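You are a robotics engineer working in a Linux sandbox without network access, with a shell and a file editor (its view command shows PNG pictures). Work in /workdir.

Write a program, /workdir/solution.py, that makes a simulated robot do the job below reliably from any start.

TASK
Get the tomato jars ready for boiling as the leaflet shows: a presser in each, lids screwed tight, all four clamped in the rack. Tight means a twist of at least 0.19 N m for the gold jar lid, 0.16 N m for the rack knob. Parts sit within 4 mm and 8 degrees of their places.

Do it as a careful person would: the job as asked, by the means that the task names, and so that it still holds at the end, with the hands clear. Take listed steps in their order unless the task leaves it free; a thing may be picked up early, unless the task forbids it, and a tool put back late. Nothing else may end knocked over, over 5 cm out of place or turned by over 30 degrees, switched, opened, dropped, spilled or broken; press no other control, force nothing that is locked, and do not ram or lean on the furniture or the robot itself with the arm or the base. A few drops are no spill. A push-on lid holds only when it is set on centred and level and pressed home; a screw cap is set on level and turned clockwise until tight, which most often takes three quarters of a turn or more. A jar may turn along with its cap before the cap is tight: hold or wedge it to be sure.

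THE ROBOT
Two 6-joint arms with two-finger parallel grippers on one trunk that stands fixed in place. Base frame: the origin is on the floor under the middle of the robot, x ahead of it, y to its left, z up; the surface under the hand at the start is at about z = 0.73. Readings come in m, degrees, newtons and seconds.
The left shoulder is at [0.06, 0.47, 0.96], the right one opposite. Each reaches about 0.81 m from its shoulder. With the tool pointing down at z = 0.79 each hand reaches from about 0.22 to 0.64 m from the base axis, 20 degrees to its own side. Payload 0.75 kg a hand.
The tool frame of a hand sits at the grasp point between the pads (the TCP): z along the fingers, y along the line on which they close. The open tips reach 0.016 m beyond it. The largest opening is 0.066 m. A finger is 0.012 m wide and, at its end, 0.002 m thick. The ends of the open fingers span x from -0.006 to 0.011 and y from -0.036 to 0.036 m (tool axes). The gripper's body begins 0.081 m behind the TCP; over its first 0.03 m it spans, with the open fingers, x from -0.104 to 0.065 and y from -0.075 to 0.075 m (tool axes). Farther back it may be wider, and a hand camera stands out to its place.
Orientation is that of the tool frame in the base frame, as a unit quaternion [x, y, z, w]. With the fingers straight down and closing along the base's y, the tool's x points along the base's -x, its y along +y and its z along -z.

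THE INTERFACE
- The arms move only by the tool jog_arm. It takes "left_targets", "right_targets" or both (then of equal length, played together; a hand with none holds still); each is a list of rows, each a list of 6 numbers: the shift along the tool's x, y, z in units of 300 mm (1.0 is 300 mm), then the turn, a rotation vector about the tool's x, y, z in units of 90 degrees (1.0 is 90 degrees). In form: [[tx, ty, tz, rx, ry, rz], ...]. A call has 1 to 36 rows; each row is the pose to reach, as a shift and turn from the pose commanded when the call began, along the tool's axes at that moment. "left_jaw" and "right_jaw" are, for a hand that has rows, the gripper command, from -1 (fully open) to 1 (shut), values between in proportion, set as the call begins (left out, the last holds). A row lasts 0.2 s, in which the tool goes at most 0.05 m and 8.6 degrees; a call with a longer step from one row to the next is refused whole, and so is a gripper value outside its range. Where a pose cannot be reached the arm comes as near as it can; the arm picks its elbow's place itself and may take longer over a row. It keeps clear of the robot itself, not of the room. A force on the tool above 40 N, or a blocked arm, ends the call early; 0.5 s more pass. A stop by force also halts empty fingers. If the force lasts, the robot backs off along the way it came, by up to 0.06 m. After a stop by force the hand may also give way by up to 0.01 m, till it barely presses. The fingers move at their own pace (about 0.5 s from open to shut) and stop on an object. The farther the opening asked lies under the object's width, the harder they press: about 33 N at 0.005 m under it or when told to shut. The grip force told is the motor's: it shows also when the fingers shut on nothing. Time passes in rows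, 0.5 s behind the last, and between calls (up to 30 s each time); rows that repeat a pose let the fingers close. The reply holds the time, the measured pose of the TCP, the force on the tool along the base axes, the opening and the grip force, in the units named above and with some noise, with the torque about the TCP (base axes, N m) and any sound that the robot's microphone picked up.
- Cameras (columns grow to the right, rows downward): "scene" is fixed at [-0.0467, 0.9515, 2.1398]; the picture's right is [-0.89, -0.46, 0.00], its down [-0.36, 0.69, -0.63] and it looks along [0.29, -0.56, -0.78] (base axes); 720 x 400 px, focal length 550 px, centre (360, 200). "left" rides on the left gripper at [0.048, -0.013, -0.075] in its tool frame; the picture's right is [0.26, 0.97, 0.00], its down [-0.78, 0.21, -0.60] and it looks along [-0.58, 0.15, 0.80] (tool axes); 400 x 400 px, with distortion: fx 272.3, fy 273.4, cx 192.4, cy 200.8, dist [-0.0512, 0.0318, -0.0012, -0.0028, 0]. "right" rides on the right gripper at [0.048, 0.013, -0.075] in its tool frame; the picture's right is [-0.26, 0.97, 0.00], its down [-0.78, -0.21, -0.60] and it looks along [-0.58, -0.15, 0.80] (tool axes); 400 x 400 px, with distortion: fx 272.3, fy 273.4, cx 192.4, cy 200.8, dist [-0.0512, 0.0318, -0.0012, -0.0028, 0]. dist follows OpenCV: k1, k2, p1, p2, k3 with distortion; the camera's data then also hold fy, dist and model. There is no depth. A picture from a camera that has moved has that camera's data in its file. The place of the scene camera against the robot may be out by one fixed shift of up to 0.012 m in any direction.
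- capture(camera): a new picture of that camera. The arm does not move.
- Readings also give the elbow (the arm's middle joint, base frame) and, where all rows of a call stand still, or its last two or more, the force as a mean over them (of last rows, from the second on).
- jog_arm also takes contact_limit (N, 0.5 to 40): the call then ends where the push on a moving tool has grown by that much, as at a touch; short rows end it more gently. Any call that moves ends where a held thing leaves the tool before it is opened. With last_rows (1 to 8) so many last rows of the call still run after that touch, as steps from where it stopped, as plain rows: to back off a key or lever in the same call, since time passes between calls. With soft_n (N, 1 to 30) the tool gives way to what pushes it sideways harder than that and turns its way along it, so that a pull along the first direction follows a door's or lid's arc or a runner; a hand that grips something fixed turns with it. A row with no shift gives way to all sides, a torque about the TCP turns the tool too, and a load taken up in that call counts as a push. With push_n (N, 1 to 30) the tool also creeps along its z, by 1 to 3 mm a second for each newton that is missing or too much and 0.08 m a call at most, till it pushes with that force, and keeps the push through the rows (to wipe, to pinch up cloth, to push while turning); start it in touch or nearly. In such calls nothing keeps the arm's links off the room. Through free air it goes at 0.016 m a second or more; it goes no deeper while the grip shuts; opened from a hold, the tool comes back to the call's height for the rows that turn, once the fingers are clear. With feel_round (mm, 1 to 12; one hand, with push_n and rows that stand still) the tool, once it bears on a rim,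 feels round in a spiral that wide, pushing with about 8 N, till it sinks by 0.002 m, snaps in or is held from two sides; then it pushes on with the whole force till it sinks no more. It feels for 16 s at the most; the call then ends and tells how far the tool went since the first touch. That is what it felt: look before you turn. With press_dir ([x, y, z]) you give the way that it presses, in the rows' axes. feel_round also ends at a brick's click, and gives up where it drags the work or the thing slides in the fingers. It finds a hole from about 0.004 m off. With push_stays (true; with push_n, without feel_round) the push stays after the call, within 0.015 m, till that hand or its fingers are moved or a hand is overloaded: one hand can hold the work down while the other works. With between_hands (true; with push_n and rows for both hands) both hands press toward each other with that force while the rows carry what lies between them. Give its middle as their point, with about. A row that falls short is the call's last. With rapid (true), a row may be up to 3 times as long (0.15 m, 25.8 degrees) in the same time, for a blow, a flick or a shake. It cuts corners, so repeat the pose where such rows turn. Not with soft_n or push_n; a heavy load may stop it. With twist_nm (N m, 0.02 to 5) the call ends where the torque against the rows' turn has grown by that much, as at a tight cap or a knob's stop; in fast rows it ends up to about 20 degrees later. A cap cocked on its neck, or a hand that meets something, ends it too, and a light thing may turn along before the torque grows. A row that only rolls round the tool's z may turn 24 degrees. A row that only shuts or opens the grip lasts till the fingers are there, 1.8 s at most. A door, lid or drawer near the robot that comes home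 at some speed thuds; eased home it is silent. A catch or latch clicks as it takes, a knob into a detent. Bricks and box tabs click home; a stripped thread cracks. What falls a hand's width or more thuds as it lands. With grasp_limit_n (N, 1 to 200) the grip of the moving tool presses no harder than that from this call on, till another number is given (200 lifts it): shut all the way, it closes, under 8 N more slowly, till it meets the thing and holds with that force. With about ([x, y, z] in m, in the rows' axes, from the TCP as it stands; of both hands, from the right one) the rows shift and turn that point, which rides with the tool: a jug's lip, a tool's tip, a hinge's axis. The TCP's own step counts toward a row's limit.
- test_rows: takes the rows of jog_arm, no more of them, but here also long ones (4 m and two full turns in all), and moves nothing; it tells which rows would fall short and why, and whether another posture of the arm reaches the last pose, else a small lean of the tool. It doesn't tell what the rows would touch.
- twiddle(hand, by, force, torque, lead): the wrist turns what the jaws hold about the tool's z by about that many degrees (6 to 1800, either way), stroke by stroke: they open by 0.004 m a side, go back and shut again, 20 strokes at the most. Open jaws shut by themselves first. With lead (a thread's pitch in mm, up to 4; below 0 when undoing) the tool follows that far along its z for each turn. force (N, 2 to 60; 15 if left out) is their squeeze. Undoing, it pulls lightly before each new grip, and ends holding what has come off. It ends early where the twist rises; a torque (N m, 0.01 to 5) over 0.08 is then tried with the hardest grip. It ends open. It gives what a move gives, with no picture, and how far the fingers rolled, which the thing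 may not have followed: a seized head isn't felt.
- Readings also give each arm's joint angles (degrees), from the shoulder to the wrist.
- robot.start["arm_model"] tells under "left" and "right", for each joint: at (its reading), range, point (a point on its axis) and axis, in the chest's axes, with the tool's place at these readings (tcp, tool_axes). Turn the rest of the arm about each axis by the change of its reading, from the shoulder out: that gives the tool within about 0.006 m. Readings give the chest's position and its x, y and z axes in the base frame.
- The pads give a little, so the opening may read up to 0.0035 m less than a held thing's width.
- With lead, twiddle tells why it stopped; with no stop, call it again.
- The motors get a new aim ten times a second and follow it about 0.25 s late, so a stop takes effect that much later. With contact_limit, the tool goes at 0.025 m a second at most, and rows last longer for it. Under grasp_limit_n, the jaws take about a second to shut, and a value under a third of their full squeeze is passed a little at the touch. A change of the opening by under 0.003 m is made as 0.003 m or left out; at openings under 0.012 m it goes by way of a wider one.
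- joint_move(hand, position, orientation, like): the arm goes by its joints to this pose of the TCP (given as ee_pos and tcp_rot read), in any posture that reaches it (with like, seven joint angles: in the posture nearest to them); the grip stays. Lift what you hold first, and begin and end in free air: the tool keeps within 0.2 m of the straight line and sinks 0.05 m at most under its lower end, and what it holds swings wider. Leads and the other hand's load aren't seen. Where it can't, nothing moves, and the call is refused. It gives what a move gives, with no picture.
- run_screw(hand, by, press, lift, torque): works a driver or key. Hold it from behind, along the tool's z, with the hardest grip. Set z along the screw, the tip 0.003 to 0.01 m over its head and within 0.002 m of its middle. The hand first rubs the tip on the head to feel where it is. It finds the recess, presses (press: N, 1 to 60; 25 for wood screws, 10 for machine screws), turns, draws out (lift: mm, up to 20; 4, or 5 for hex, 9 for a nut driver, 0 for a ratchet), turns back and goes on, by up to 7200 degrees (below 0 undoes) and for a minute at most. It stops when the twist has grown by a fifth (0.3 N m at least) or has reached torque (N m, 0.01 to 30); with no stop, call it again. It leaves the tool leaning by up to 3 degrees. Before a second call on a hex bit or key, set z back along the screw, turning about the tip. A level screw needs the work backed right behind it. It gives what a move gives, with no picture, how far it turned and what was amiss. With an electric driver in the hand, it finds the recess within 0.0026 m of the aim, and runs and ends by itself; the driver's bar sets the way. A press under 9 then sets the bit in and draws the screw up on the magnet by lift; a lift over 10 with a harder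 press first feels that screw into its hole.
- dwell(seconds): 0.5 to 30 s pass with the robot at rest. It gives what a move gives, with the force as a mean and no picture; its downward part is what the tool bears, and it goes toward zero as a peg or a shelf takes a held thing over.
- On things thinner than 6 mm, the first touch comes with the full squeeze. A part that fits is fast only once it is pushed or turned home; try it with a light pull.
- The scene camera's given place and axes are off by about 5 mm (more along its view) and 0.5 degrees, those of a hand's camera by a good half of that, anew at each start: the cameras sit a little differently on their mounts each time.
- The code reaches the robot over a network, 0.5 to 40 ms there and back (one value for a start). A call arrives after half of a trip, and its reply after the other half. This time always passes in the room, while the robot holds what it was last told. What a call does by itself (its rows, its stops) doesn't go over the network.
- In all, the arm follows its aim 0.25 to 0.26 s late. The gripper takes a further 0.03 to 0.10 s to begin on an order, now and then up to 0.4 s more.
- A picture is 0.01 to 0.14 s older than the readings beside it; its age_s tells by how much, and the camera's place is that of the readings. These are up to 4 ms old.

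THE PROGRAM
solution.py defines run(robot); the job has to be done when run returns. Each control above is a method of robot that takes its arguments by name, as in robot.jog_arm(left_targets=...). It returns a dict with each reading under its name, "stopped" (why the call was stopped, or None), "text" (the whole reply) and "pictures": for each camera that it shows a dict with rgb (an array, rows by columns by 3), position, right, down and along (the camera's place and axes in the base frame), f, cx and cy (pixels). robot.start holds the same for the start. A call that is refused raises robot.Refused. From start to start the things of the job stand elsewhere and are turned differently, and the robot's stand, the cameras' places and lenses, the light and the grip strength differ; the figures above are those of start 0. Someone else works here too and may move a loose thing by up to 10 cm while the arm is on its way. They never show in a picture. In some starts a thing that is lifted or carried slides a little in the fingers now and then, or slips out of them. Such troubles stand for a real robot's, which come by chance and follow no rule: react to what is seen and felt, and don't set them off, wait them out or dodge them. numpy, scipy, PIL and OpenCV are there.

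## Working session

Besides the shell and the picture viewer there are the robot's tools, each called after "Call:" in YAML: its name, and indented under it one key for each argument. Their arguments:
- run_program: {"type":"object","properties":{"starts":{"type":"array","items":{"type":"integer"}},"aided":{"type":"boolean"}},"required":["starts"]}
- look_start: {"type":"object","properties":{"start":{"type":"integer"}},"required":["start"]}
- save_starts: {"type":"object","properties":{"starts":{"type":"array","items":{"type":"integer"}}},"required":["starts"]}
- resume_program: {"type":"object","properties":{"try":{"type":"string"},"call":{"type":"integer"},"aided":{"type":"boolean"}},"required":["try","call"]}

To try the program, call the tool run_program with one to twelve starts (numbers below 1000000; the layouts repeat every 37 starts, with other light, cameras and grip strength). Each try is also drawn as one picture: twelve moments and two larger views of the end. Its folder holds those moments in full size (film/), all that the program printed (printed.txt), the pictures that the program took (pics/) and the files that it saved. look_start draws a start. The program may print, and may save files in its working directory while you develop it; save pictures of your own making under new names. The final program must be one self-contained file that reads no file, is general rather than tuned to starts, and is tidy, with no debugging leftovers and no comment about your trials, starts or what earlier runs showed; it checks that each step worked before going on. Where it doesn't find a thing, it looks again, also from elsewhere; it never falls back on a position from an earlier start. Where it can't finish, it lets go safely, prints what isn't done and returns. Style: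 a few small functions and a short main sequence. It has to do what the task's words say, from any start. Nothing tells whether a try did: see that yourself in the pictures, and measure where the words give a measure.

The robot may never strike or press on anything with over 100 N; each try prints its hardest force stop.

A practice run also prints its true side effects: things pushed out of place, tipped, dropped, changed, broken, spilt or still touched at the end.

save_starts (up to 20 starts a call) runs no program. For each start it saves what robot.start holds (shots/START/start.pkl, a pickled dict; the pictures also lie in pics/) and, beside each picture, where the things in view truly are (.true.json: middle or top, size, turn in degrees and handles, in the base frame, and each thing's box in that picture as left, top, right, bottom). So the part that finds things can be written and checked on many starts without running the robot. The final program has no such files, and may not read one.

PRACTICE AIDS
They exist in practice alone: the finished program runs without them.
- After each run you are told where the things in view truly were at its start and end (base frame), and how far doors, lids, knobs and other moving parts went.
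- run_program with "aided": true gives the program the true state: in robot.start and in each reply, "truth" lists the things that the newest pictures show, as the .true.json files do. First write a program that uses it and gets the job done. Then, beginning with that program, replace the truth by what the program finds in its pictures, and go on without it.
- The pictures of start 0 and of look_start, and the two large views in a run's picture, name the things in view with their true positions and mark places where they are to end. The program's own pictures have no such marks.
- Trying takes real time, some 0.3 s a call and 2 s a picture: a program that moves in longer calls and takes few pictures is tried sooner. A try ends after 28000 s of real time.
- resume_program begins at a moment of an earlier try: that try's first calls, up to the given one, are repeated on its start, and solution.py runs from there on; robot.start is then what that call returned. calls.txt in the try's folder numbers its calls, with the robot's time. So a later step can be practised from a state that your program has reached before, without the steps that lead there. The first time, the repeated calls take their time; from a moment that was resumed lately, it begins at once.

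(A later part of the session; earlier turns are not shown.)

```bash
cd /workdir && cat src/c_view.py src/d_rack.py
```

```text
# ---------------------------------------------------------------- pictures

# Edges of a finger that stand out against the scene (mm, tool axes, y outward from the pad).
FINGER_EDGES = np.array([[[7.87, 1.0, 19.8], [13.99, 13.11, -9.38]],
                         [[-6.0, 1.3, 2.1], [-15.29, 3.9, -23.91]],
                         [[1.0, 0.0, 16.0], [6.6, 0.0, 16.0]]])
# Sections of a finger (z, x from and to, y from and to), and boxes round the rest of the hand.
FINGER_SECTIONS = np.array([[16.5, -2.5, 10, -0.5, 3], [-10, -11.5, 15, 1, 14.5],
                            [-30, -19, 20, 3, 22], [-48, -27, 27, 6, 29]])
FINGER_HULL = np.array([[x, y, z] for z, *sides in FINGER_SECTIONS for x in sides[:2] for y in sides[2:]])
HAND_BLOCKS = [((31, -37, -106), (82, 37, -58)), ((-32, -80, -100), (32, 80, -70)),
               ((-118, -42, -160), (-30, 42, -80))]
COLOUR_AXES = np.array([[0.33, 0.33, 0.33], [1, -1, 0], [0.5, 0.5, -1]])


def camera_pose(picture):
    return measured_pose(picture["position"], [picture["right"], picture["down"], picture["along"]])


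def on_finger(points, gap, side):
    return (np.asarray(points) / 1000 + [0, gap / 2, 0]) * [1, side, 1]


class View:
    """A picture of a hand's camera, with the means to measure in it."""

    def __init__(self, arm, picture):
        self.arm, self.gap, self.rgb = arm, arm.gap, picture["rgb"]
        self.matrix = np.array([[picture["f"], 0, picture["cx"]],
                                [0, picture.get("fy", picture["f"]), picture["cy"]], [0, 0, 1]])
        self.dist = np.array(picture.get("dist", np.zeros(5)), float)
        self.colours = cv2.GaussianBlur(np.float32(self.rgb @ COLOUR_AXES.T), (0, 0), 0.7)
        self.q = arm.solve(camera_pose(picture) @ np.linalg.inv(arm.given_mount), arm.q)
        self.place()

    def place(self):
        self.tool = self.arm.pose_at(self.q, self.arm.errors)
        self.camera = self.tool @ self.arm.mount(self.arm.errors)
        fingers = [carry(self.tool, on_finger(FINGER_HULL, self.gap, side)) for side in (-1, 1)]
        self.free = cv2.erode(self.beside(fingers), np.ones((7, 7), np.uint8), borderValue=0)

    def beside(self, bodies):
        """Mask of the pixels that these clouds of points leave uncovered."""
        mask = np.ones(self.rgb.shape[:2], np.uint8)
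        for points in bodies:
            cv2.fillConvexPoly(mask, cv2.convexHull(np.int32(np.clip(self.pixels(points), -9999, 9999))), 0)
        return mask

    def without(self, bodies):
        view = copy.copy(self)
        view.free = self.free & self.beside(bodies)
        return view

    def pixels(self, points, camera=None):
        camera = self.camera if camera is None else camera
        local = (points - camera[:3, 3]) @ camera[:3, :3]
        depth = np.maximum(local[..., 2], 1e-4)
        x, y = local[..., 0] / depth, local[..., 1] / depth
        r2 = np.minimum(x * x + y * y, 2)
        k1, k2, p1, p2, k3 = self.dist
        scale = 1 + r2 * (k1 + r2 * (k2 + r2 * k3))
        bent = np.stack([x * scale + 2 * p1 * x * y + p2 * (r2 + 2 * x * x),
                         y * scale + 2 * p2 * x * y + p1 * (r2 + 2 * y * y)], -1)
        return bent * np.diag(self.matrix)[:2] + self.matrix[:2, 2]

    def rays(self, pixels, camera=None):
        camera = self.camera if camera is None else camera
        flat = cv2.undistortPoints(np.reshape(pixels, (-1, 1, 2)).astype(float), self.matrix, self.dist)
        return np.c_[flat[:, 0], np.ones(len(flat))] @ camera[:3, :3].T

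    def at_height(self, pixels, z, camera=None):
        eye, rays = (self.camera if camera is None else camera)[:3, 3], self.rays(pixels, camera)
        return eye + rays * ((z - eye[2]) / rays[:, 2:])

    def sample(self, image, pixels, smooth=cv2.INTER_LINEAR):
        grid = np.clip(pixels, -9, 999).astype(np.float32)
        return cv2.remap(image, grid[..., 0], grid[..., 1], smooth)

    def sees(self, pixels):
        return self.sample(self.free, np.reshape(pixels, (1, -1, 2)), cv2.INTER_NEAREST)[0] > 0


def brightening(view, pixels, normals, reach):
    """Where the picture brightens most along each normal, and by how much."""
    steps = np.arange(-reach - 1, reach + 1.1, 0.5)
    grey = cv2.GaussianBlur(view.rgb.mean(2).astype(np.float32), (0, 0), 0.7)
    profiles = view.sample(grey, pixels[:, None] + steps[:, None] * normals[:, None], cv2.INTER_CUBIC)
    slope = profiles[:, 2:] - profiles[:, :-2]
    best, each = slope[:, 1:-1].argmax(1) + 1, np.arange(len(slope))
    a, b, c = slope[each, best - 1], slope[each, best], slope[each, best + 1]
    offset = steps[best + 1] + np.clip(0.25 * (a - c) / np.minimum(a - 2 * b + c, -1e-6), -0.5, 0.5)
    return pixels + offset[:, None] * normals, b


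def normals_of(curve):
    return unit(np.gradient(curve, axis=0)[:, ::-1] * [1, -1])


def finger_edges(view, reach):
    """Points on the fingers' edges, with where the picture shows them."""
    mount, found = view.arm.mount(view.arm.errors), []
    for side in (-1, 1):
        middle = view.pixels(on_finger([0, 8, -5], view.gap, side), mount)
        for (first, last), count in zip(FINGER_EDGES, (8, 8, 3)):
            points = on_finger(np.linspace(first, last, count), view.gap, side)
            pixels = view.pixels(points, mount)
            normals = normals_of(pixels)
            normals *= np.sign(np.sum((pixels - middle) * normals, 1))[:, None]
            seen, contrast = brightening(view, pixels, normals, reach)
            keep = (contrast > 8) & (np.abs(seen - 200) < 195 - reach).all(1)
            found.append(np.c_[points, seen, normals][keep])
    return np.concatenate(found)


# ---------------------------------------------------------------- the rack as a gauge

RACK_FLOOR = TABLE + 0.008
HOLE_PITCH = 0.016
SAFE_HEIGHT = TABLE + 0.16
GAUGE_ANGLES = [(0, 0, 0), (-60, -15, 0), (-35, 10, 15), (0, 20, 0), (35, 10, -15), (60, -15, 0), (0, -25, 0)]
ERROR_SPREAD = np.array([1.5, 0.7, 0.7, 4, 2, 4] + [3] * 3 + [0.35] * 3 + [5, 0.6, 0.6])


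def dark_dots(view, middle, half, step=0.0006):
    """Small dark spots at the height of the rack's floor."""
    line = np.arange(-half, half, step)
    xs, ys = np.meshgrid(middle[0] + line, middle[1] + line, indexing="ij")
    pixels = view.pixels(np.stack([xs, ys, np.full_like(xs, RACK_FLOOR)], -1))
    shade = np.log(np.abs(view.sample(view.rgb.mean(2).astype(np.float32), pixels, cv2.INTER_CUBIC)) + 10)
    width = 0.0014 / step
    xx, yy, xy = (ndimage.gaussian_filter(shade, width, order) * width ** 2
                  for order in ((2, 0), (0, 2), (1, 1)))
    both, weaker = xx + yy, (xx + yy) / 2 - np.hypot((xx - yy) / 2, xy)
    peaks = (both == ndimage.maximum_filter(both, 5)) & (weaker > 0.018)
    peaks &= view.sample(view.free, pixels, cv2.INTER_NEAREST) > 0
    i, j = np.nonzero(peaks[1:-1, 1:-1]) + np.ones((2, 1), int)
    di, dj = ((a - c) / (2 * np.minimum(a - 2 * both[i, j] + c, -1e-9))
              for a, c in ((both[i - 1, j], both[i + 1, j]), (both[i, j - 1], both[i, j + 1])))
    return np.c_[xs[i, j] + di * step, ys[i, j] + dj * step]


def grow_grid(dots, seed, first_step):
    """Number the dots that form a square grid around the seed."""
    across = np.array([-first_step[1], first_step[0]])
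    mapping = np.linalg.inv(np.vstack([np.c_[first_step, across, dots[seed]], [0, 0, 1]]))
    for radius in (1.5, 2.3, 3.2, 4.5, 6, 8, 11, 11):
        nodes = cv2.perspectiveTransform(dots[None], mapping)[0]
        off = np.linalg.norm(nodes - nodes.round(), axis=1)
        near = (off < (0.22 if radius < 3 else 0.12)) & (np.linalg.norm(nodes, axis=1) < radius)
        if near.sum() < 5 or np.linalg.matrix_rank(nodes[near].round() - nodes[near][0].round()) < 2:
            return None
        if near.sum() < 16:
            affine = np.linalg.lstsq(np.c_[dots[near], np.ones(near.sum())], nodes[near].round(), rcond=None)[0]
            mapping = np.vstack([affine.T, [0, 0, 1]])
        else:
            mapping = cv2.findHomography(dots[near], nodes[near].round())[0]
    near &= off < 0.07
    return dots[near], nodes[near].round()


def hole_grid(dots):
    """The largest grid of dots with the pitch of the rack's holes."""
    best = np.zeros((0, 2)), np.zeros((0, 2))
    if len(dots) < 12:
        return best
    distances, neighbours = cKDTree(dots).query(dots, 5)
    for seed in np.argsort(np.abs(distances[:, 1:] - HOLE_PITCH).max(1))[:10]:
        grid = grow_grid(dots, seed, dots[neighbours[seed, 1]] - dots[seed])
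        if grid and len(grid[0]) > len(best[0]):
            best = grid
    return best


def rack_frame(x, y, yaw):
    return pose([x, y, TABLE], turn([0, 0, yaw]))


def sight_rack(view, middle, half=0.15):
    """The camera's pose over the rack by the holes in its floor, and whether the
    holes seen leave no doubt about which is the middle one."""
    dots, nodes = hole_grid(dark_dots(view, middle, half))
    if len(dots) < 22:
        return None, False
    shifts = np.array([(i, j) for i in range(-6, 7) for j in range(-6, 7)])
    squares = np.sum((nodes - shifts[:, None]) ** 2, 2)
    inside = (squares > 0) & (squares <= 29)
    counts = inside.sum(1)
    best, second = np.argsort(-counts)[:2]
    sure = counts[best] - counts[second] >= 2
    if not sure:
        centre = cv2.perspectiveTransform(np.array([[middle[:2]]]), cv2.findHomography(dots, nodes)[0])[0]
        best = np.argmin(np.linalg.norm(shifts - centre, axis=1) + 9 * (counts < counts.max() - 1))
    holes = np.c_[(nodes - shifts[best]) * HOLE_PITCH, np.full(len(nodes), RACK_FLOOR - TABLE)][inside[best]]
    pixels = view.pixels(np.c_[dots, np.full(len(dots), RACK_FLOOR)])[inside[best]]
    _, angles, shift = cv2.solvePnP(holes, pixels, view.matrix, view.dist)
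    over = np.linalg.inv(pose(shift[:, 0], turn(np.degrees(angles[:, 0]))))
    quarter = np.round(heading((view.camera @ np.linalg.inv(over))[:3, 0]) / 90)
    return pose(rotation=turn([0, 0, 90 * quarter])) @ over, sure


def calibrate(arm, sightings, fingers):
    """Fit the arm's errors to its sightings of the rack and of its own fingers; returns the rack."""
    def misfit(x):
        errors, mount, rack = x[:15], arm.mount(x[:15]), rack_frame(x[15] / 1000, x[16] / 1000, x[17])
        misses = np.array([difference(arm.pose_at(view.q, errors) @ mount @ np.linalg.inv(over), rack)
                           for view, over in sightings])
        misses[:, 5] = (misses[:, 5] + 45) % 90 - 45
        off = np.sum((sightings[0][0].pixels(fingers[:, :3], mount) - fingers[:, 3:5]) * fingers[:, 5:], 1)
        return np.r_[errors / ERROR_SPREAD, np.ravel(misses / [2e-4, 2e-4, 3e-4, 0.08, 0.08, 0.05]), off / 0.25]

    view, over = sightings[-1]
    view.place()
    rack = view.camera @ np.linalg.inv(over)
    x = np.r_[arm.errors, rack[:2, 3] * 1000, heading(rack[:3, 0])]
    x = least_squares(misfit, x, loss="soft_l1", f_scale=2, x_scale="jac", max_nfev=25).x
    arm.errors = x[:15]
    return rack_frame(x[15] / 1000, x[16] / 1000, x[17])


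def viewpoint(arm, target, rotation, distance):
    """Tool pose that shows target at that distance, between the open fingers."""
    mount = arm.mount(arm.errors)
    sight = unit(mount[:3, :3] @ [0, -0.24, 1] * [1, 0, 1])
    return pose(target - rotation @ (mount[:3, 3] * [1, 0, 1] + sight * distance), rotation)


def look_at(arm, target, swing=0, lean=0, side=0, distance=0.27):
    """Take a picture from as near the viewpoint asked for as the arm gets, clear of everything."""
    bearing = heading(target - arm.shoulder)
    for more in sorted(range(-40, 60, 5), key=abs):
        rotation = pointing(bearing + swing * (1 - max(more, 0) / 90), lean + more, side)
        goals = (viewpoint(arm, target, rotation, distance + back) for back in np.arange(0, 0.5, 0.01))
        goal = next((goal for goal in goals if goal[2, 3] > SAFE_HEIGHT), None)
        if goal is not None and arm.reaches(goal):
            arm.move(goal, within=0.02, gap=FULL_GAP)
            return arm.look()
    raise Trouble(f"the {arm.name} arm cannot look there")


def spot_rack(arm):
    """Look about for the bare rack and tell where its middle is."""
    for x, y in (0.48, 0), (0.48, 0.12), (0.48, -0.12), (0.36, 0), (0.6, 0):
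        aim = np.array([x, y, TABLE])
        view = look_at(arm, aim, distance=0.36)
        over, _ = sight_rack(view, aim, 0.25)
        if over is not None:
            return np.r_[(view.camera @ np.linalg.inv(over))[:2, 3], TABLE]
    raise Trouble("the rack is nowhere to be seen")


def gauge_rack(arm):
    """View the bare rack from several angles, calibrate the arm on it and return its frame."""
    middle, views, sightings = spot_rack(arm), [], []
    for angles in GAUGE_ANGLES:
        views.append(look_at(arm, middle, *angles))
        over, sure = sight_rack(views[-1], middle)
        if sure:
            sightings.append((views[-1], over))
            middle = np.r_[(views[-1].camera @ np.linalg.inv(over))[:2, 3], TABLE]
    if len(sightings) < 5:
        raise Trouble("the rack could not be measured")
    blend, arm.table_tone = copy.copy(views[0]), table_tone(views)
    blend.rgb = np.mean([view.rgb for view in views], 0)
    for reach in (24, 12, 6, 3, 2):
        rack = calibrate(arm, sightings, finger_edges(blend, reach))
    for view, over in sightings:
        view.place()
        if apart((view.camera @ np.linalg.inv(over))[:3, 3], rack[:3, 3]) > 0.004:
            arm.errors = np.zeros(15)
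            raise Trouble("the rack moved while it was measured")
    return rack


def agree(arms, racks):
    """Turn each arm's frame about its waist so that both see the rack at the same place."""
    levers = [np.cross(UP, rack[:3, 3] - arm.shoulder)[:2] for arm, rack in zip(arms, racks)]
    angles = np.linalg.solve(np.c_[levers[0], -levers[1]], (racks[1] - racks[0])[:2, 3])
    for arm, angle in zip(arms, angles):
        rotation = turn(UP * np.degrees(angle))
        change = pose(arm.shoulder - rotation @ arm.shoulder, rotation)
        arm.frame = change @ arm.frame
    return change @ racks[1]
```

```bash
cd /workdir && cat src/e_things.py src/f_bench.py
```

```text
# ---------------------------------------------------------------- the loose things

@dataclass(frozen=True)
class Kind:
    """A kind of round thing. Heights count from its foot, along its axis."""
    name: str
    body: tuple         # radius and top of the cylinders that it is made of, the widest first
    rings: tuple        # radius and height (or heights, far and near) of the circles that show on it
    colour: tuple       # log red/green, log blue/green and log green, against the table's
    spread: tuple       # of that colour
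    width: float        # of the part that is gripped
    grip_height: float  # of the middle of the grip
    grip_depth: float   # of that point along the fingers
    lean: float         # how far the hand may lean as it puts the thing in its seat
    entry: float = 0    # height of its foot over the table where it meets its seat
    seat: float = 0     # and where it comes to rest
    wall: float = 0     # how far a wall of its colour shows below the first circle

    @property
    def radius(self):
        return self.body[0][0]

    @property
    def height(self):
        return self.body[-1][1]


RACK = Kind("rack", ((0.102, 0.008), (0.097, 0.032), (0.005, 0.127)), ((0.102, 0.008),),
            (0.13, 0.09, -0.1), (0.08, 0.08, 0.6), 0.008, 0.097, 0.006, 48)
JAR = Kind("jar", ((0.0285, 0.064), (0.0247, 0.0825)), ((0.0265, 0.059), (0.022, 0.0823)),
           (0.95, -0.25, -1.1), (0.3, 0.35, 0.9), 0.057, 0.055, 0.009, 48, 0.032, 0.0075, wall=0.0535)
PRESSER = Kind("presser", ((0.02, 0.003), (0.006, 0.017)), ((0.0201, 0.003, 0.0015), (0.0057, 0.017)),
               (0.13, 0.065, 0.25), (0.08, 0.08, 0.4), 0.012, 0.012, 0.0105, 24, 0.089, 0.068)
LID = Kind("lid", ((0.028, 0.012),), ((0.0281, 0.0108),),
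           (0.32, -0.8, -0.4), (0.2, 0.35, 1.0), 0.056, 0.0075, 0.011, 24, 0.089, 0.083)
PLATE = Kind("clamp plate", ((0.058, 0.003), (0.012, 0.021)), ((0.0581, 0.003), (0.0043, 0.021)),
             (0.13, 0.09, -0.05), (0.08, 0.08, 0.5), 0.024, 0.014, 0.009, 32, 0.127, 0.091)
KNOB = Kind("knob", ((0.018, 0.02),), ((0.0176, 0.02), (0.0176, 0.02, 0.004), (0.0041, 0.02)),
            (0.13, 0.11, -1.0), (0.11, 0.14, 0.7), 0.035, 0.012, 0.009, 24, 0.127, 0.12)

CELL = 0.002
MAP = np.stack(np.meshgrid(np.arange(0.14, 0.82, CELL), np.arange(-0.62, 0.62, CELL), indexing="ij"), -1)


def ring(count):
    angles = np.linspace(0, 2 * np.pi, count, endpoint=False)
    return np.c_[np.cos(angles), np.sin(angles), np.zeros(count)]


def tones(view):
    red, green, blue = np.log(cv2.GaussianBlur(view.rgb.astype(np.float32), (0, 0), 1) + 4).transpose(2, 0, 1)
    return np.dstack([red - green, blue - green, green])


def table_tone(views):
    """The colour of the table, which is the greenest thing in the views."""
    seen = np.concatenate([tones(view)[view.free > 0] for view in views])
    seen = seen[seen[:, 2] > 4.3]
    return np.median(seen[seen[:, 0] < np.percentile(seen[:, 0], 8) + 0.05], 0)


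def likeness(view, kind):
    """How well each pixel's colour suits that kind, from 0 to 1."""
    squares = np.sum(((tones(view) - view.arm.table_tone - kind.colour) / kind.spread) ** 2, 2)
    return (1 / (1 + squares ** 3)).astype(np.float32)


def tint(kind, views, place):
    """How well the colour of the face of a thing at that place suits its kind, from 0 to 1."""
    radius, top = kind.rings[0][:2]
    points, values = carry(place, np.r_[0.8 * ring(24), 0.55 * ring(24)] * radius + UP * (top - kind.wall / 4)), [0]
    for view in views:
        pixels = view.pixels(points)
        values.extend(view.sample(likeness(view, kind), pixels[None])[0][view.sees(pixels)])
    return np.mean(values)


def disc(radius):
    line = np.arange(-int(radius / CELL), int(radius / CELL) + 1) * CELL
    return np.uint8(np.hypot(line, line[:, None]) <= radius)


def map_at(height):
    return np.dstack([MAP, np.full(MAP.shape[:2], height)])


def standing_out(view, kind, level):
    """For each place on the map: how much a disc of that kind's size and colour stands out
    from its surroundings there, and how well the view shows the place."""
    radius, top = kind.rings[0][:2]
    like, scores, shown = likeness(view, kind), [], 1
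    inner, middle, outer = (np.float32(disc(each)) for each in (0.85 * radius, radius + 0.004, radius + 0.012))
    for height in {top, top - kind.wall / 2, top - kind.wall}:
        pixels = view.pixels(map_at(level + height))
        free = view.sample(view.free, pixels, cv2.INTER_NEAREST).astype(np.float32)
        both = np.dstack([view.sample(like, pixels) * free, free])
        inside = cv2.filter2D(both, -1, inner)
        around = cv2.filter2D(both, -1, outer) - cv2.filter2D(both, -1, middle)
        scores.append(inside[..., 0] / (inside[..., 1] + 1) - around[..., 0] / (np.abs(around[..., 1]) + 1))
        shown = np.minimum(shown, (inside[..., 1] + around[..., 1]) / (inner.sum() + outer.sum() - middle.sum()))
    steep = unit(view.camera[:3, 3] - map_at(TABLE))[..., 2]
    return np.mean(scores, 0), np.clip(2.5 * shown - 1.5, 0, 1) * np.clip(3 * steep - 1.5, 0, 1)


def candidates(views, kind, level):
    """Places at that level where the views show something like that kind, the likeliest first."""
    scores, weights = np.array([standing_out(view, kind, level) for view in views]).swapaxes(0, 1)
    merged = (scores * weights).sum(0) / (weights.sum(0) + 0.1)
    merged = cv2.GaussianBlur(merged, (0, 0), 1.5)
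    places = []
    while merged.max() > 0.25 and len(places) < 16:
        best = MAP[np.unravel_index(merged.argmax(), merged.shape)]
        places.append(np.r_[best, level])
        merged[np.linalg.norm(MAP - best, axis=2) < 1.8 * kind.radius] = 0
    return places


def circle(eye, radius, *heights, whole=True):
    """Points and tangents of a circle, or of its part that faces the eye."""
    spokes = ring(int(24 + 1600 * radius))
    near = spokes @ eye > radius
    points = spokes * radius + np.where(near, heights[-1], heights[0])[:, None] * UP
    return np.c_[points, np.cross(UP, spokes)][near | whole]


def flanks(eye, radius, low, high):
    """Points and tangents of a cylinder's two outlines."""
    distance, lines = np.hypot(*eye[:2]), []
    for side in (-1, 1) if distance > 1.5 * radius else ():
        spoke = turn(UP * (heading(eye) + side * np.degrees(np.arccos(radius / distance))))[:, 0]
        lines += [np.r_[spoke * radius + UP * height, side * UP] for height in np.arange(high, low, -0.004)]
    return np.reshape(lines, (-1, 6))


def contour(kind, place, view):
    """Points on the thing's visible edges, and the edges' directions, in its own axes."""
    eye = carry(np.linalg.inv(place), view.camera[:3, 3])
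    parts = [circle(eye, *each) for each in kind.rings]
    if kind is JAR:
        (radius, top), (neck, mouth) = kind.rings[0], kind.body[1]
        bottom = top - kind.wall
        if place[2, 2] < 0.7 or eye[2] - top < 0.5 * np.hypot(*eye[:2]):
            parts = [circle(eye, radius, top, whole=eye[2] > top), circle(eye, radius, bottom, whole=eye[2] < bottom),
                     circle(eye, neck, mouth, whole=eye[2] > 2 * mouth)]
            parts += [flanks(eye, neck, kind.body[0][1], mouth - 0.002)] * 2
        parts.append(flanks(eye, radius, bottom, top - 0.004))
    return np.hsplit(np.concatenate(parts), 2)


def edges(view, kind, place, reach):
    """Points of the contour, their normals in the picture, the strongest change of colour
    within reach pixels of each, and its strength."""
    points, tangents = contour(kind, place, view)
    pixels = view.pixels(carry(place, points))
    normals = unit((view.pixels(carry(place, points + 1e-4 * tangents)) - pixels)[:, ::-1] * [1, -1])
    free = view.sees(pixels + reach * normals) & view.sees(pixels - reach * normals)
    steps = np.arange(-reach - 1.5, reach + 1.6, 0.5)
    profiles = view.sample(view.colours, pixels[:, None] + steps[:, None] * normals[:, None], cv2.INTER_CUBIC)
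    slope = np.linalg.norm(profiles[:, 4:] - profiles[:, :-4], axis=2)
    best = (np.sqrt(slope) * np.exp(-0.3 * (steps[2:-2] / reach) ** 2))[:, 1:-1].argmax(1) + 1
    a, b, c = (slope[np.arange(len(slope)), best + k] for k in (-1, 0, 1))
    offset = steps[best + 2] + np.clip(0.25 * (a - c) / np.minimum(a - 2 * b + c, -1e-6), -0.5, 0.5)
    return points[free], normals[free], (pixels + offset[:, None] * normals)[free], b[free]


def fit(kind, views, guess, spread, axes=np.eye(3), starts=1):
    """Fit a thing's pose to its edges in the views. spread tells how far the guess may be off:
    three shifts (mm) and two turns (degrees) about the grip's middle, in the given axes.
    Returns the pose and the share of the contour that the pictures bear out."""
    middle, spread = carry(guess, UP * kind.grip_height), np.r_[spread, 0.1]

    def placed(x):
        rotation = turn(axes @ [x[3], x[4], 0])
        return pose(middle - rotation @ middle + axes @ x[:3] / 1000, rotation) @ guess

    def misses(x, found):
        place = placed(x)
        return np.concatenate([np.sum((view.pixels(carry(place, points)) - seen) * normals, 1) + x[5]
                               for view, (points, normals, seen, _) in zip(views, found)])

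    def settle(x, reaches):
        for reach in reaches:
            found = [edges(view, kind, placed(x), reach) for view in views]
            strength, miss = np.concatenate([each[3] for each in found]), misses(x, found)
            slopes = np.array([misses(x + 0.01 * step, found) - miss for step in np.eye(6)]) / 0.01
            for _ in range(4):
                trust = np.clip(strength / 15, 0, 1) / (1 + (miss / (0.25 * reach)) ** 2) / max(0.7, 0.3 * reach) ** 2
                step = -np.linalg.solve(slopes * trust @ slopes.T + np.diag(spread ** -2),
                                        slopes * trust @ miss + x / spread ** 2)
                x, miss = x + step, miss + step @ slopes
        borne = np.clip(strength / 6 - 0.4, 0, 1) * np.exp(-0.5 * miss ** 2)
        return x, borne.sum() / max(len(borne), 30 * len(views[:2]))

    tries = [settle(np.zeros(6), (4, 2, 2, 2))] + [
        settle(x * spread * (n > 0), (10, 7, 4, 2, 2))
        for n, x in enumerate(np.random.default_rng(0).normal(size=(starts, 6)))]
    x, support = max(tries, key=lambda each: each[1] - 0.005 * np.sum((each[0] / spread) ** 2))
    return placed(x), support


# ---------------------------------------------------------------- what stands where

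CUPS = np.array([(1, -1, 0), (-1, -1, 0), (1, 1, 0), (-1, 1, 0)]) * 0.046
PARTS = {PLATE: 1, JAR: 4, LID: 4, KNOB: 1, PRESSER: 4}
SURVEY = [(0.23, 0.04), (0.42, 0), (0.48, 0.15), (0.68, 0.15), (0.68, 0.4), (0.48, 0.4), (0.28, 0.33), (0.2, 0.2)]
WORK_SPOT = np.array([0.3, 0, TABLE])
BOARD_TOP, BOARD_COLOUR = TABLE + 0.008, (0.365, -0.2)
CLUTTER_TOP = TABLE + 0.075
PLINTH_FRONT, PLINTH_TOP = 0.185, TABLE + 0.105
SPOTTED, ON_TABLE, UNMOVED = (4, 4, 4, 6, 6), (6, 6, 5, 12, 12), (2, 2, 0.5, 0.5, 0.5)
IN_RACK, IN_CUP, ON_THREAD = (1.5, 1.5, 2, 3, 3), (0.5, 0.5, 0.5, 0.1, 0.1), (1.5, 1.5, 3, 0.3, 0.3)


@dataclass(eq=False)
class Thing:
    kind: Kind
    place: np.ndarray

    @property
    def foot(self):
        return self.place[:3, 3]

    @property
    def face(self):
        """Middle of the first of its circles, which the pictures tell best."""
        return carry(self.place, UP * self.kind.rings[0][1])

    @property
    def tilt(self):
        return np.degrees(np.arccos(min(self.place[2, 2], 1)))

    @property
    def fallen(self):
        return self.kind is JAR and self.tilt > 45

    @property
    def points(self):
        return carry(self.place, body_points(self.kind))

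    def straighten(self):
        self.place = pose(self.face - UP * self.kind.rings[0][1])


class Bench:
    """The arms and all that they know of the table."""

    def __init__(self, robot):
        self.arms = Arm(robot, "left"), Arm(robot, "right")
        self.rack, self.ground, self.rack_views = None, None, (None, None)
        self.loose, self.packed = [], {}

    def other(self, arm):
        return self.arms[arm is self.arms[0]]

    def arm_for(self, point):
        """The arm nearer to that point, once the other is out of its way."""
        arm = min(self.arms, key=lambda arm: apart(arm.shoulder, point))
        park(self.other(arm))
        return arm

    def seat(self, kind, cup):
        """Where a thing of that kind belongs, over that cup or (None) on the post."""
        middle = self.rack.foot if cup is None else carry(self.rack.place, CUPS[cup])
        return np.r_[middle[:2], TABLE + kind.seat]

    @property
    def stowed(self):
        """All that is in the rack, sitting right or not."""
        return [*self.packed.values(),
                *(thing for thing in self.loose if apart(thing.foot, self.rack.foot) < RACK.radius)]

    def shift_rack(self, place):
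        change = place @ np.linalg.inv(self.rack.place)
        for thing in *self.stowed, self.rack:
            thing.place = change @ thing.place

    def heights(self, without=()):
        """Map of how high things stand."""
        heights = self.ground.copy()
        for thing in self.rack, *self.packed.values(), *self.loose:
            if thing not in without:
                np.maximum.at(heights, cells(thing.points), thing.points[:, 2])
        return cv2.morphologyEx(heights, cv2.MORPH_CLOSE, disc(CELL))


def cells(points):
    return tuple(np.clip(np.int32((points[:, :2] - MAP[0, 0]) / CELL + 0.5), 0, np.array(MAP.shape[:2]) - 1).T)


def block(low, high, step):
    lines = [np.linspace(a, b, int(np.ceil((b - a) / step)) + 1) for a, b in zip(low, high)]
    return np.stack(np.meshgrid(*lines), -1).reshape(-1, 3)


@cache
def body_points(kind):
    parts = []
    for radius, top in kind.body:
        flat = block((-radius, -radius, 0), (radius, radius, 0), CELL)
        flat = flat[np.hypot(*flat.T[:2]) <= radius]
        wall = ring(int(7 * radius / CELL)) * radius
        parts += [flat, flat + UP * top, *(wall + UP * height for height in np.arange(0, top, CELL))]
    return np.concatenate(parts)


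@cache
def hand_points(gap):
    """Points that fill the fingers, the camera and the gripper's body (tool axes)."""
    parts = [block(low, high, 7) / 1000 for low, high in HAND_BLOCKS]
    for z in np.arange(16, -76, -4):
        x0, x1, y0, y1 = (np.interp(-z, -FINGER_SECTIONS[:, 0], column) for column in FINGER_SECTIONS.T[1:])
        parts += [on_finger(block((x0, y0, z), (x1, y1, z), 5), gap, side) for side in (-1, 1)]
    return np.concatenate(parts)


def park(arm):
    """Wait at the side, with the work spot in view."""
    goal = viewpoint(arm, WORK_SPOT, pointing(90 * arm.mirror, 25), 0.46)
    if np.abs(difference(goal, arm.pose) / [1, 1, 1, 500, 500, 500]).max() > 0.03:
        if arm.pose[2, 3] < SAFE_HEIGHT:
            arm.rise(SAFE_HEIGHT)
        arm.move(goal, within=0.02, gap=FULL_GAP)


def calibrate_arms(bench):
    racks = []
    for arm in bench.arms:
        park(bench.other(arm))
        racks.append(gauge_rack(arm))
    park(bench.arms[1])
    if apart(spot_rack(bench.arms[0]), racks[0][:3, 3]) > 0.006:
        raise Trouble("the rack moved while it was measured")
    bench.rack = Thing(RACK, agree(bench.arms, racks))


def fit_rim(bench, views, shift=0, spread=(4, 4, 0.3, 0.1, 0.1)):
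    """Fit the part of the rack's rim that the things in it do not hide, that far from its last place."""
    hiding = [thing.points[::5] + shift for thing in bench.stowed]
    return fit(RACK, [view.without(hiding) for view in views], pose(bench.rack.foot + shift), spread)


def measure_rack(bench, views, wide=False):
    """Find the rack by its rim and its turn by its holes; tell whether the views show it."""
    place, support = fit_rim(bench, views)
    if support < 0.5 and wide:
        place, support = max((fit_rim(bench, views, shift) for shift in block((-0.12, -0.12, 0), (0.12, 0.12, 0), 0.015)),
                             key=lambda each: each[1])
    log("rack", place[:2, 3] * 1000, round(support, 2))
    if support < 0.5:
        return False
    dots = np.concatenate([dark_dots(view, place[:3, 3], RACK.radius) for view in views]) - place[:2, 3]
    nodes = dots[np.hypot(*dots.T) < 5.5 * HOLE_PITCH] @ [1, 1j] / HOLE_PITCH
    yaws = heading(bench.rack.place[:3, 0]) + np.arange(-45, 45, 0.2)
    turned = np.exp(-1j * np.radians(yaws))[:, None] * nodes
    hits = np.exp(-np.abs(turned - turned.round()) ** 2 / 0.08 ** 2).sum(1)
    bench.shift_rack(rack_frame(*place[:2, 3], yaws[hits.argmax() if hits.max() > 8 else len(yaws) // 2]))
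    return True


def inspect_rack(bench, arm):
    """Look closely at the rack, and farther round if it is gone from its place. Returns the views."""
    for _ in range(3):
        views = [look_at(arm, bench.rack.foot + 0.04 * UP, swing, lean, distance=0.22)
                 for swing, lean in ((35, 10), (-35, -5))]
        if measure_rack(bench, views):
            return views
        measure_rack(bench, [look_at(arm, bench.rack.foot, swing, distance=0.36) for swing in (-40, 0, 40)], True)
    raise Trouble("the rack could not be found again")


def ground_heights(views, things):
    """Map of the bare table, the boards, the robot's plinth and whatever else stands about."""
    def shown(colour, height):
        seen = np.zeros(MAP.shape[:2], bool)
        for view in views:
            off = np.linalg.norm((tones(view) - view.arm.table_tone)[..., :2] - colour, axis=2)
            mask = cv2.morphologyEx(np.uint8(off < 0.065) & view.free, cv2.MORPH_OPEN, np.ones((5, 5)))
            seen |= view.sample(mask, view.pixels(map_at(height)), cv2.INTER_NEAREST) > 0
        return seen

    bare, board = shown((0, 0), TABLE), shown(BOARD_COLOUR, BOARD_TOP)
    clutter = ~bare & ~board
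    for thing in things:
        distances = np.linalg.norm(MAP - (thing.foot + thing.face)[:2] / 2, axis=2)
        clutter &= distances > thing.kind.radius + 0.02
        bare |= (distances < RACK.radius) & (thing.kind is RACK)
    nearest = ndimage.distance_transform_edt(~bare & ~board, return_distances=False, return_indices=True)
    heights = np.where(board[tuple(nearest)], BOARD_TOP, TABLE).astype(np.float32)
    clutter = cv2.dilate(cv2.morphologyEx(np.uint8(clutter), cv2.MORPH_OPEN, disc(0.022)), disc(0.008))
    heights[clutter > 0] = CLUTTER_TOP
    heights[MAP[..., 0] < PLINTH_FRONT] = PLINTH_TOP
    return heights


def lying(point, yaw):
    """Pose of a jar that lies on its side at that point, with its mouth toward yaw."""
    axes = turn(UP * yaw) @ turn([0, 90, 0])
    return pose(point + UP * JAR.radius - axes[:, 2] * JAR.body[0][1] / 2, axes)


def fit_fallen(views, spot):
    """Fit a jar that lies on its side: first its filling, then the end that has the neck."""
    def best(guesses, starts):
        return max((fit(JAR, views, guess, SPOTTED, guess[:3, :3], starts) for guess in guesses),
                   key=lambda each: each[1])

    place, _ = best([lying(spot, yaw) for yaw in range(0, 360, 24)], 3)
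    return best([place, place @ pose(UP * (2 * JAR.rings[0][1] - JAR.wall), turn([180, 0, 0]))], 4)


def identify(views, kind, spot):
    """The pose of a thing of that kind at that spot, and how sure it is."""
    rim = spot + UP * kind.rings[0][1] + kind.radius * ring(8)
    views = [view for view in views if view.sees(view.pixels(rim)).mean() > 0.6
             and unit(view.camera[:3, 3] - spot)[2] > 0.55]
    if not views:
        return pose(spot), 0
    fits = [fit(kind, views, pose(spot), SPOTTED, starts=4)]
    if kind is JAR and fits[0][1] < 0.66:
        fits.append(fit_fallen(views, spot))
    return max(fits, key=lambda each: each[1])


def find(views, kind, level, known):
    """Things of that kind that the views show at that level beside the known things, the surest first."""
    found = [identify(views, kind, spot) for spot in candidates(views, kind, level)
             if all(apart(spot, thing.face) > thing.kind.radius + kind.radius / 2 for thing in known)]
    return [Thing(kind, place) for place, support in sorted(found, key=lambda each: -each[1])
            if support > 0.55 and tint(kind, views, place) > 0.3]


def take_stock(bench, views):
    """Note the loose parts on the table; look in and on the rack for those that are missing."""
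    bench.loose = [thing for thing in bench.loose if thing in bench.stowed]
    for level, in_rack in (0.005, False), (0.005, True), (0.08, True), (0.03, True):
        for kind, count in PARTS.items():
            alike = [thing for thing in (*bench.packed.values(), *bench.loose) if thing.kind is kind]
            if len(alike) < count:
                known = alike if in_rack else [bench.rack, *bench.loose]
                bench.loose += find(views, kind, TABLE + level, known)[:count - len(alike)]


def survey(bench):
    """Look over the whole table, from other sides too if a part is missing, and note what stands where."""
    views = []
    for swing in (0, 35):
        for arm in bench.arms:
            park(bench.other(arm))
            views += [look_at(arm, np.array([x, -arm.mirror * y, TABLE]), swing, -10, distance=0.36) for x, y in SURVEY]
        measure_rack(bench, views, True)
        take_stock(bench, views)
        if len(bench.loose) + len(bench.packed) == sum(PARTS.values()):
            break
    bench.ground = ground_heights(views, [bench.rack, *bench.loose])
    log("survey", [(t.kind.name[0], *np.int32(t.foot[:2] * 1000).tolist()) for t in bench.loose])


def refit(thing, views, spread, starts=1):
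    """Correct the thing's pose by the views; tell whether they show it."""
    place, support = fit(thing.kind, views, thing.place, spread, thing.place[:3, :3], starts)
    log("  fit", thing.kind.name, place[:3, 3] * 1000, round(Thing(thing.kind, place).tilt, 1), round(support, 2), round(tint(thing.kind, views, place), 2))
    seen = support > 0.5 and tint(thing.kind, views, place) > 0.3
    if seen:
        thing.place = place
    return seen


def examine(bench, arm, thing):
    """Measure a loose thing from close by."""
    aim = carry(thing.place, UP * thing.kind.height / 2)
    views = [look_at(arm, aim, swing, lean, distance=0.15) for swing, lean in ((30, 15), (-30, -10))]
    if thing.fallen:
        thing.place, _ = fit_fallen(views, (thing.foot + thing.face) / 2 - UP * JAR.radius)
    if not refit(thing, views, ON_TABLE, starts=16):
        bench.loose.remove(thing)
        raise Trouble(f"a {thing.kind.name} is no longer where it was")
    if thing.tilt < 3:
        thing.straighten()
```

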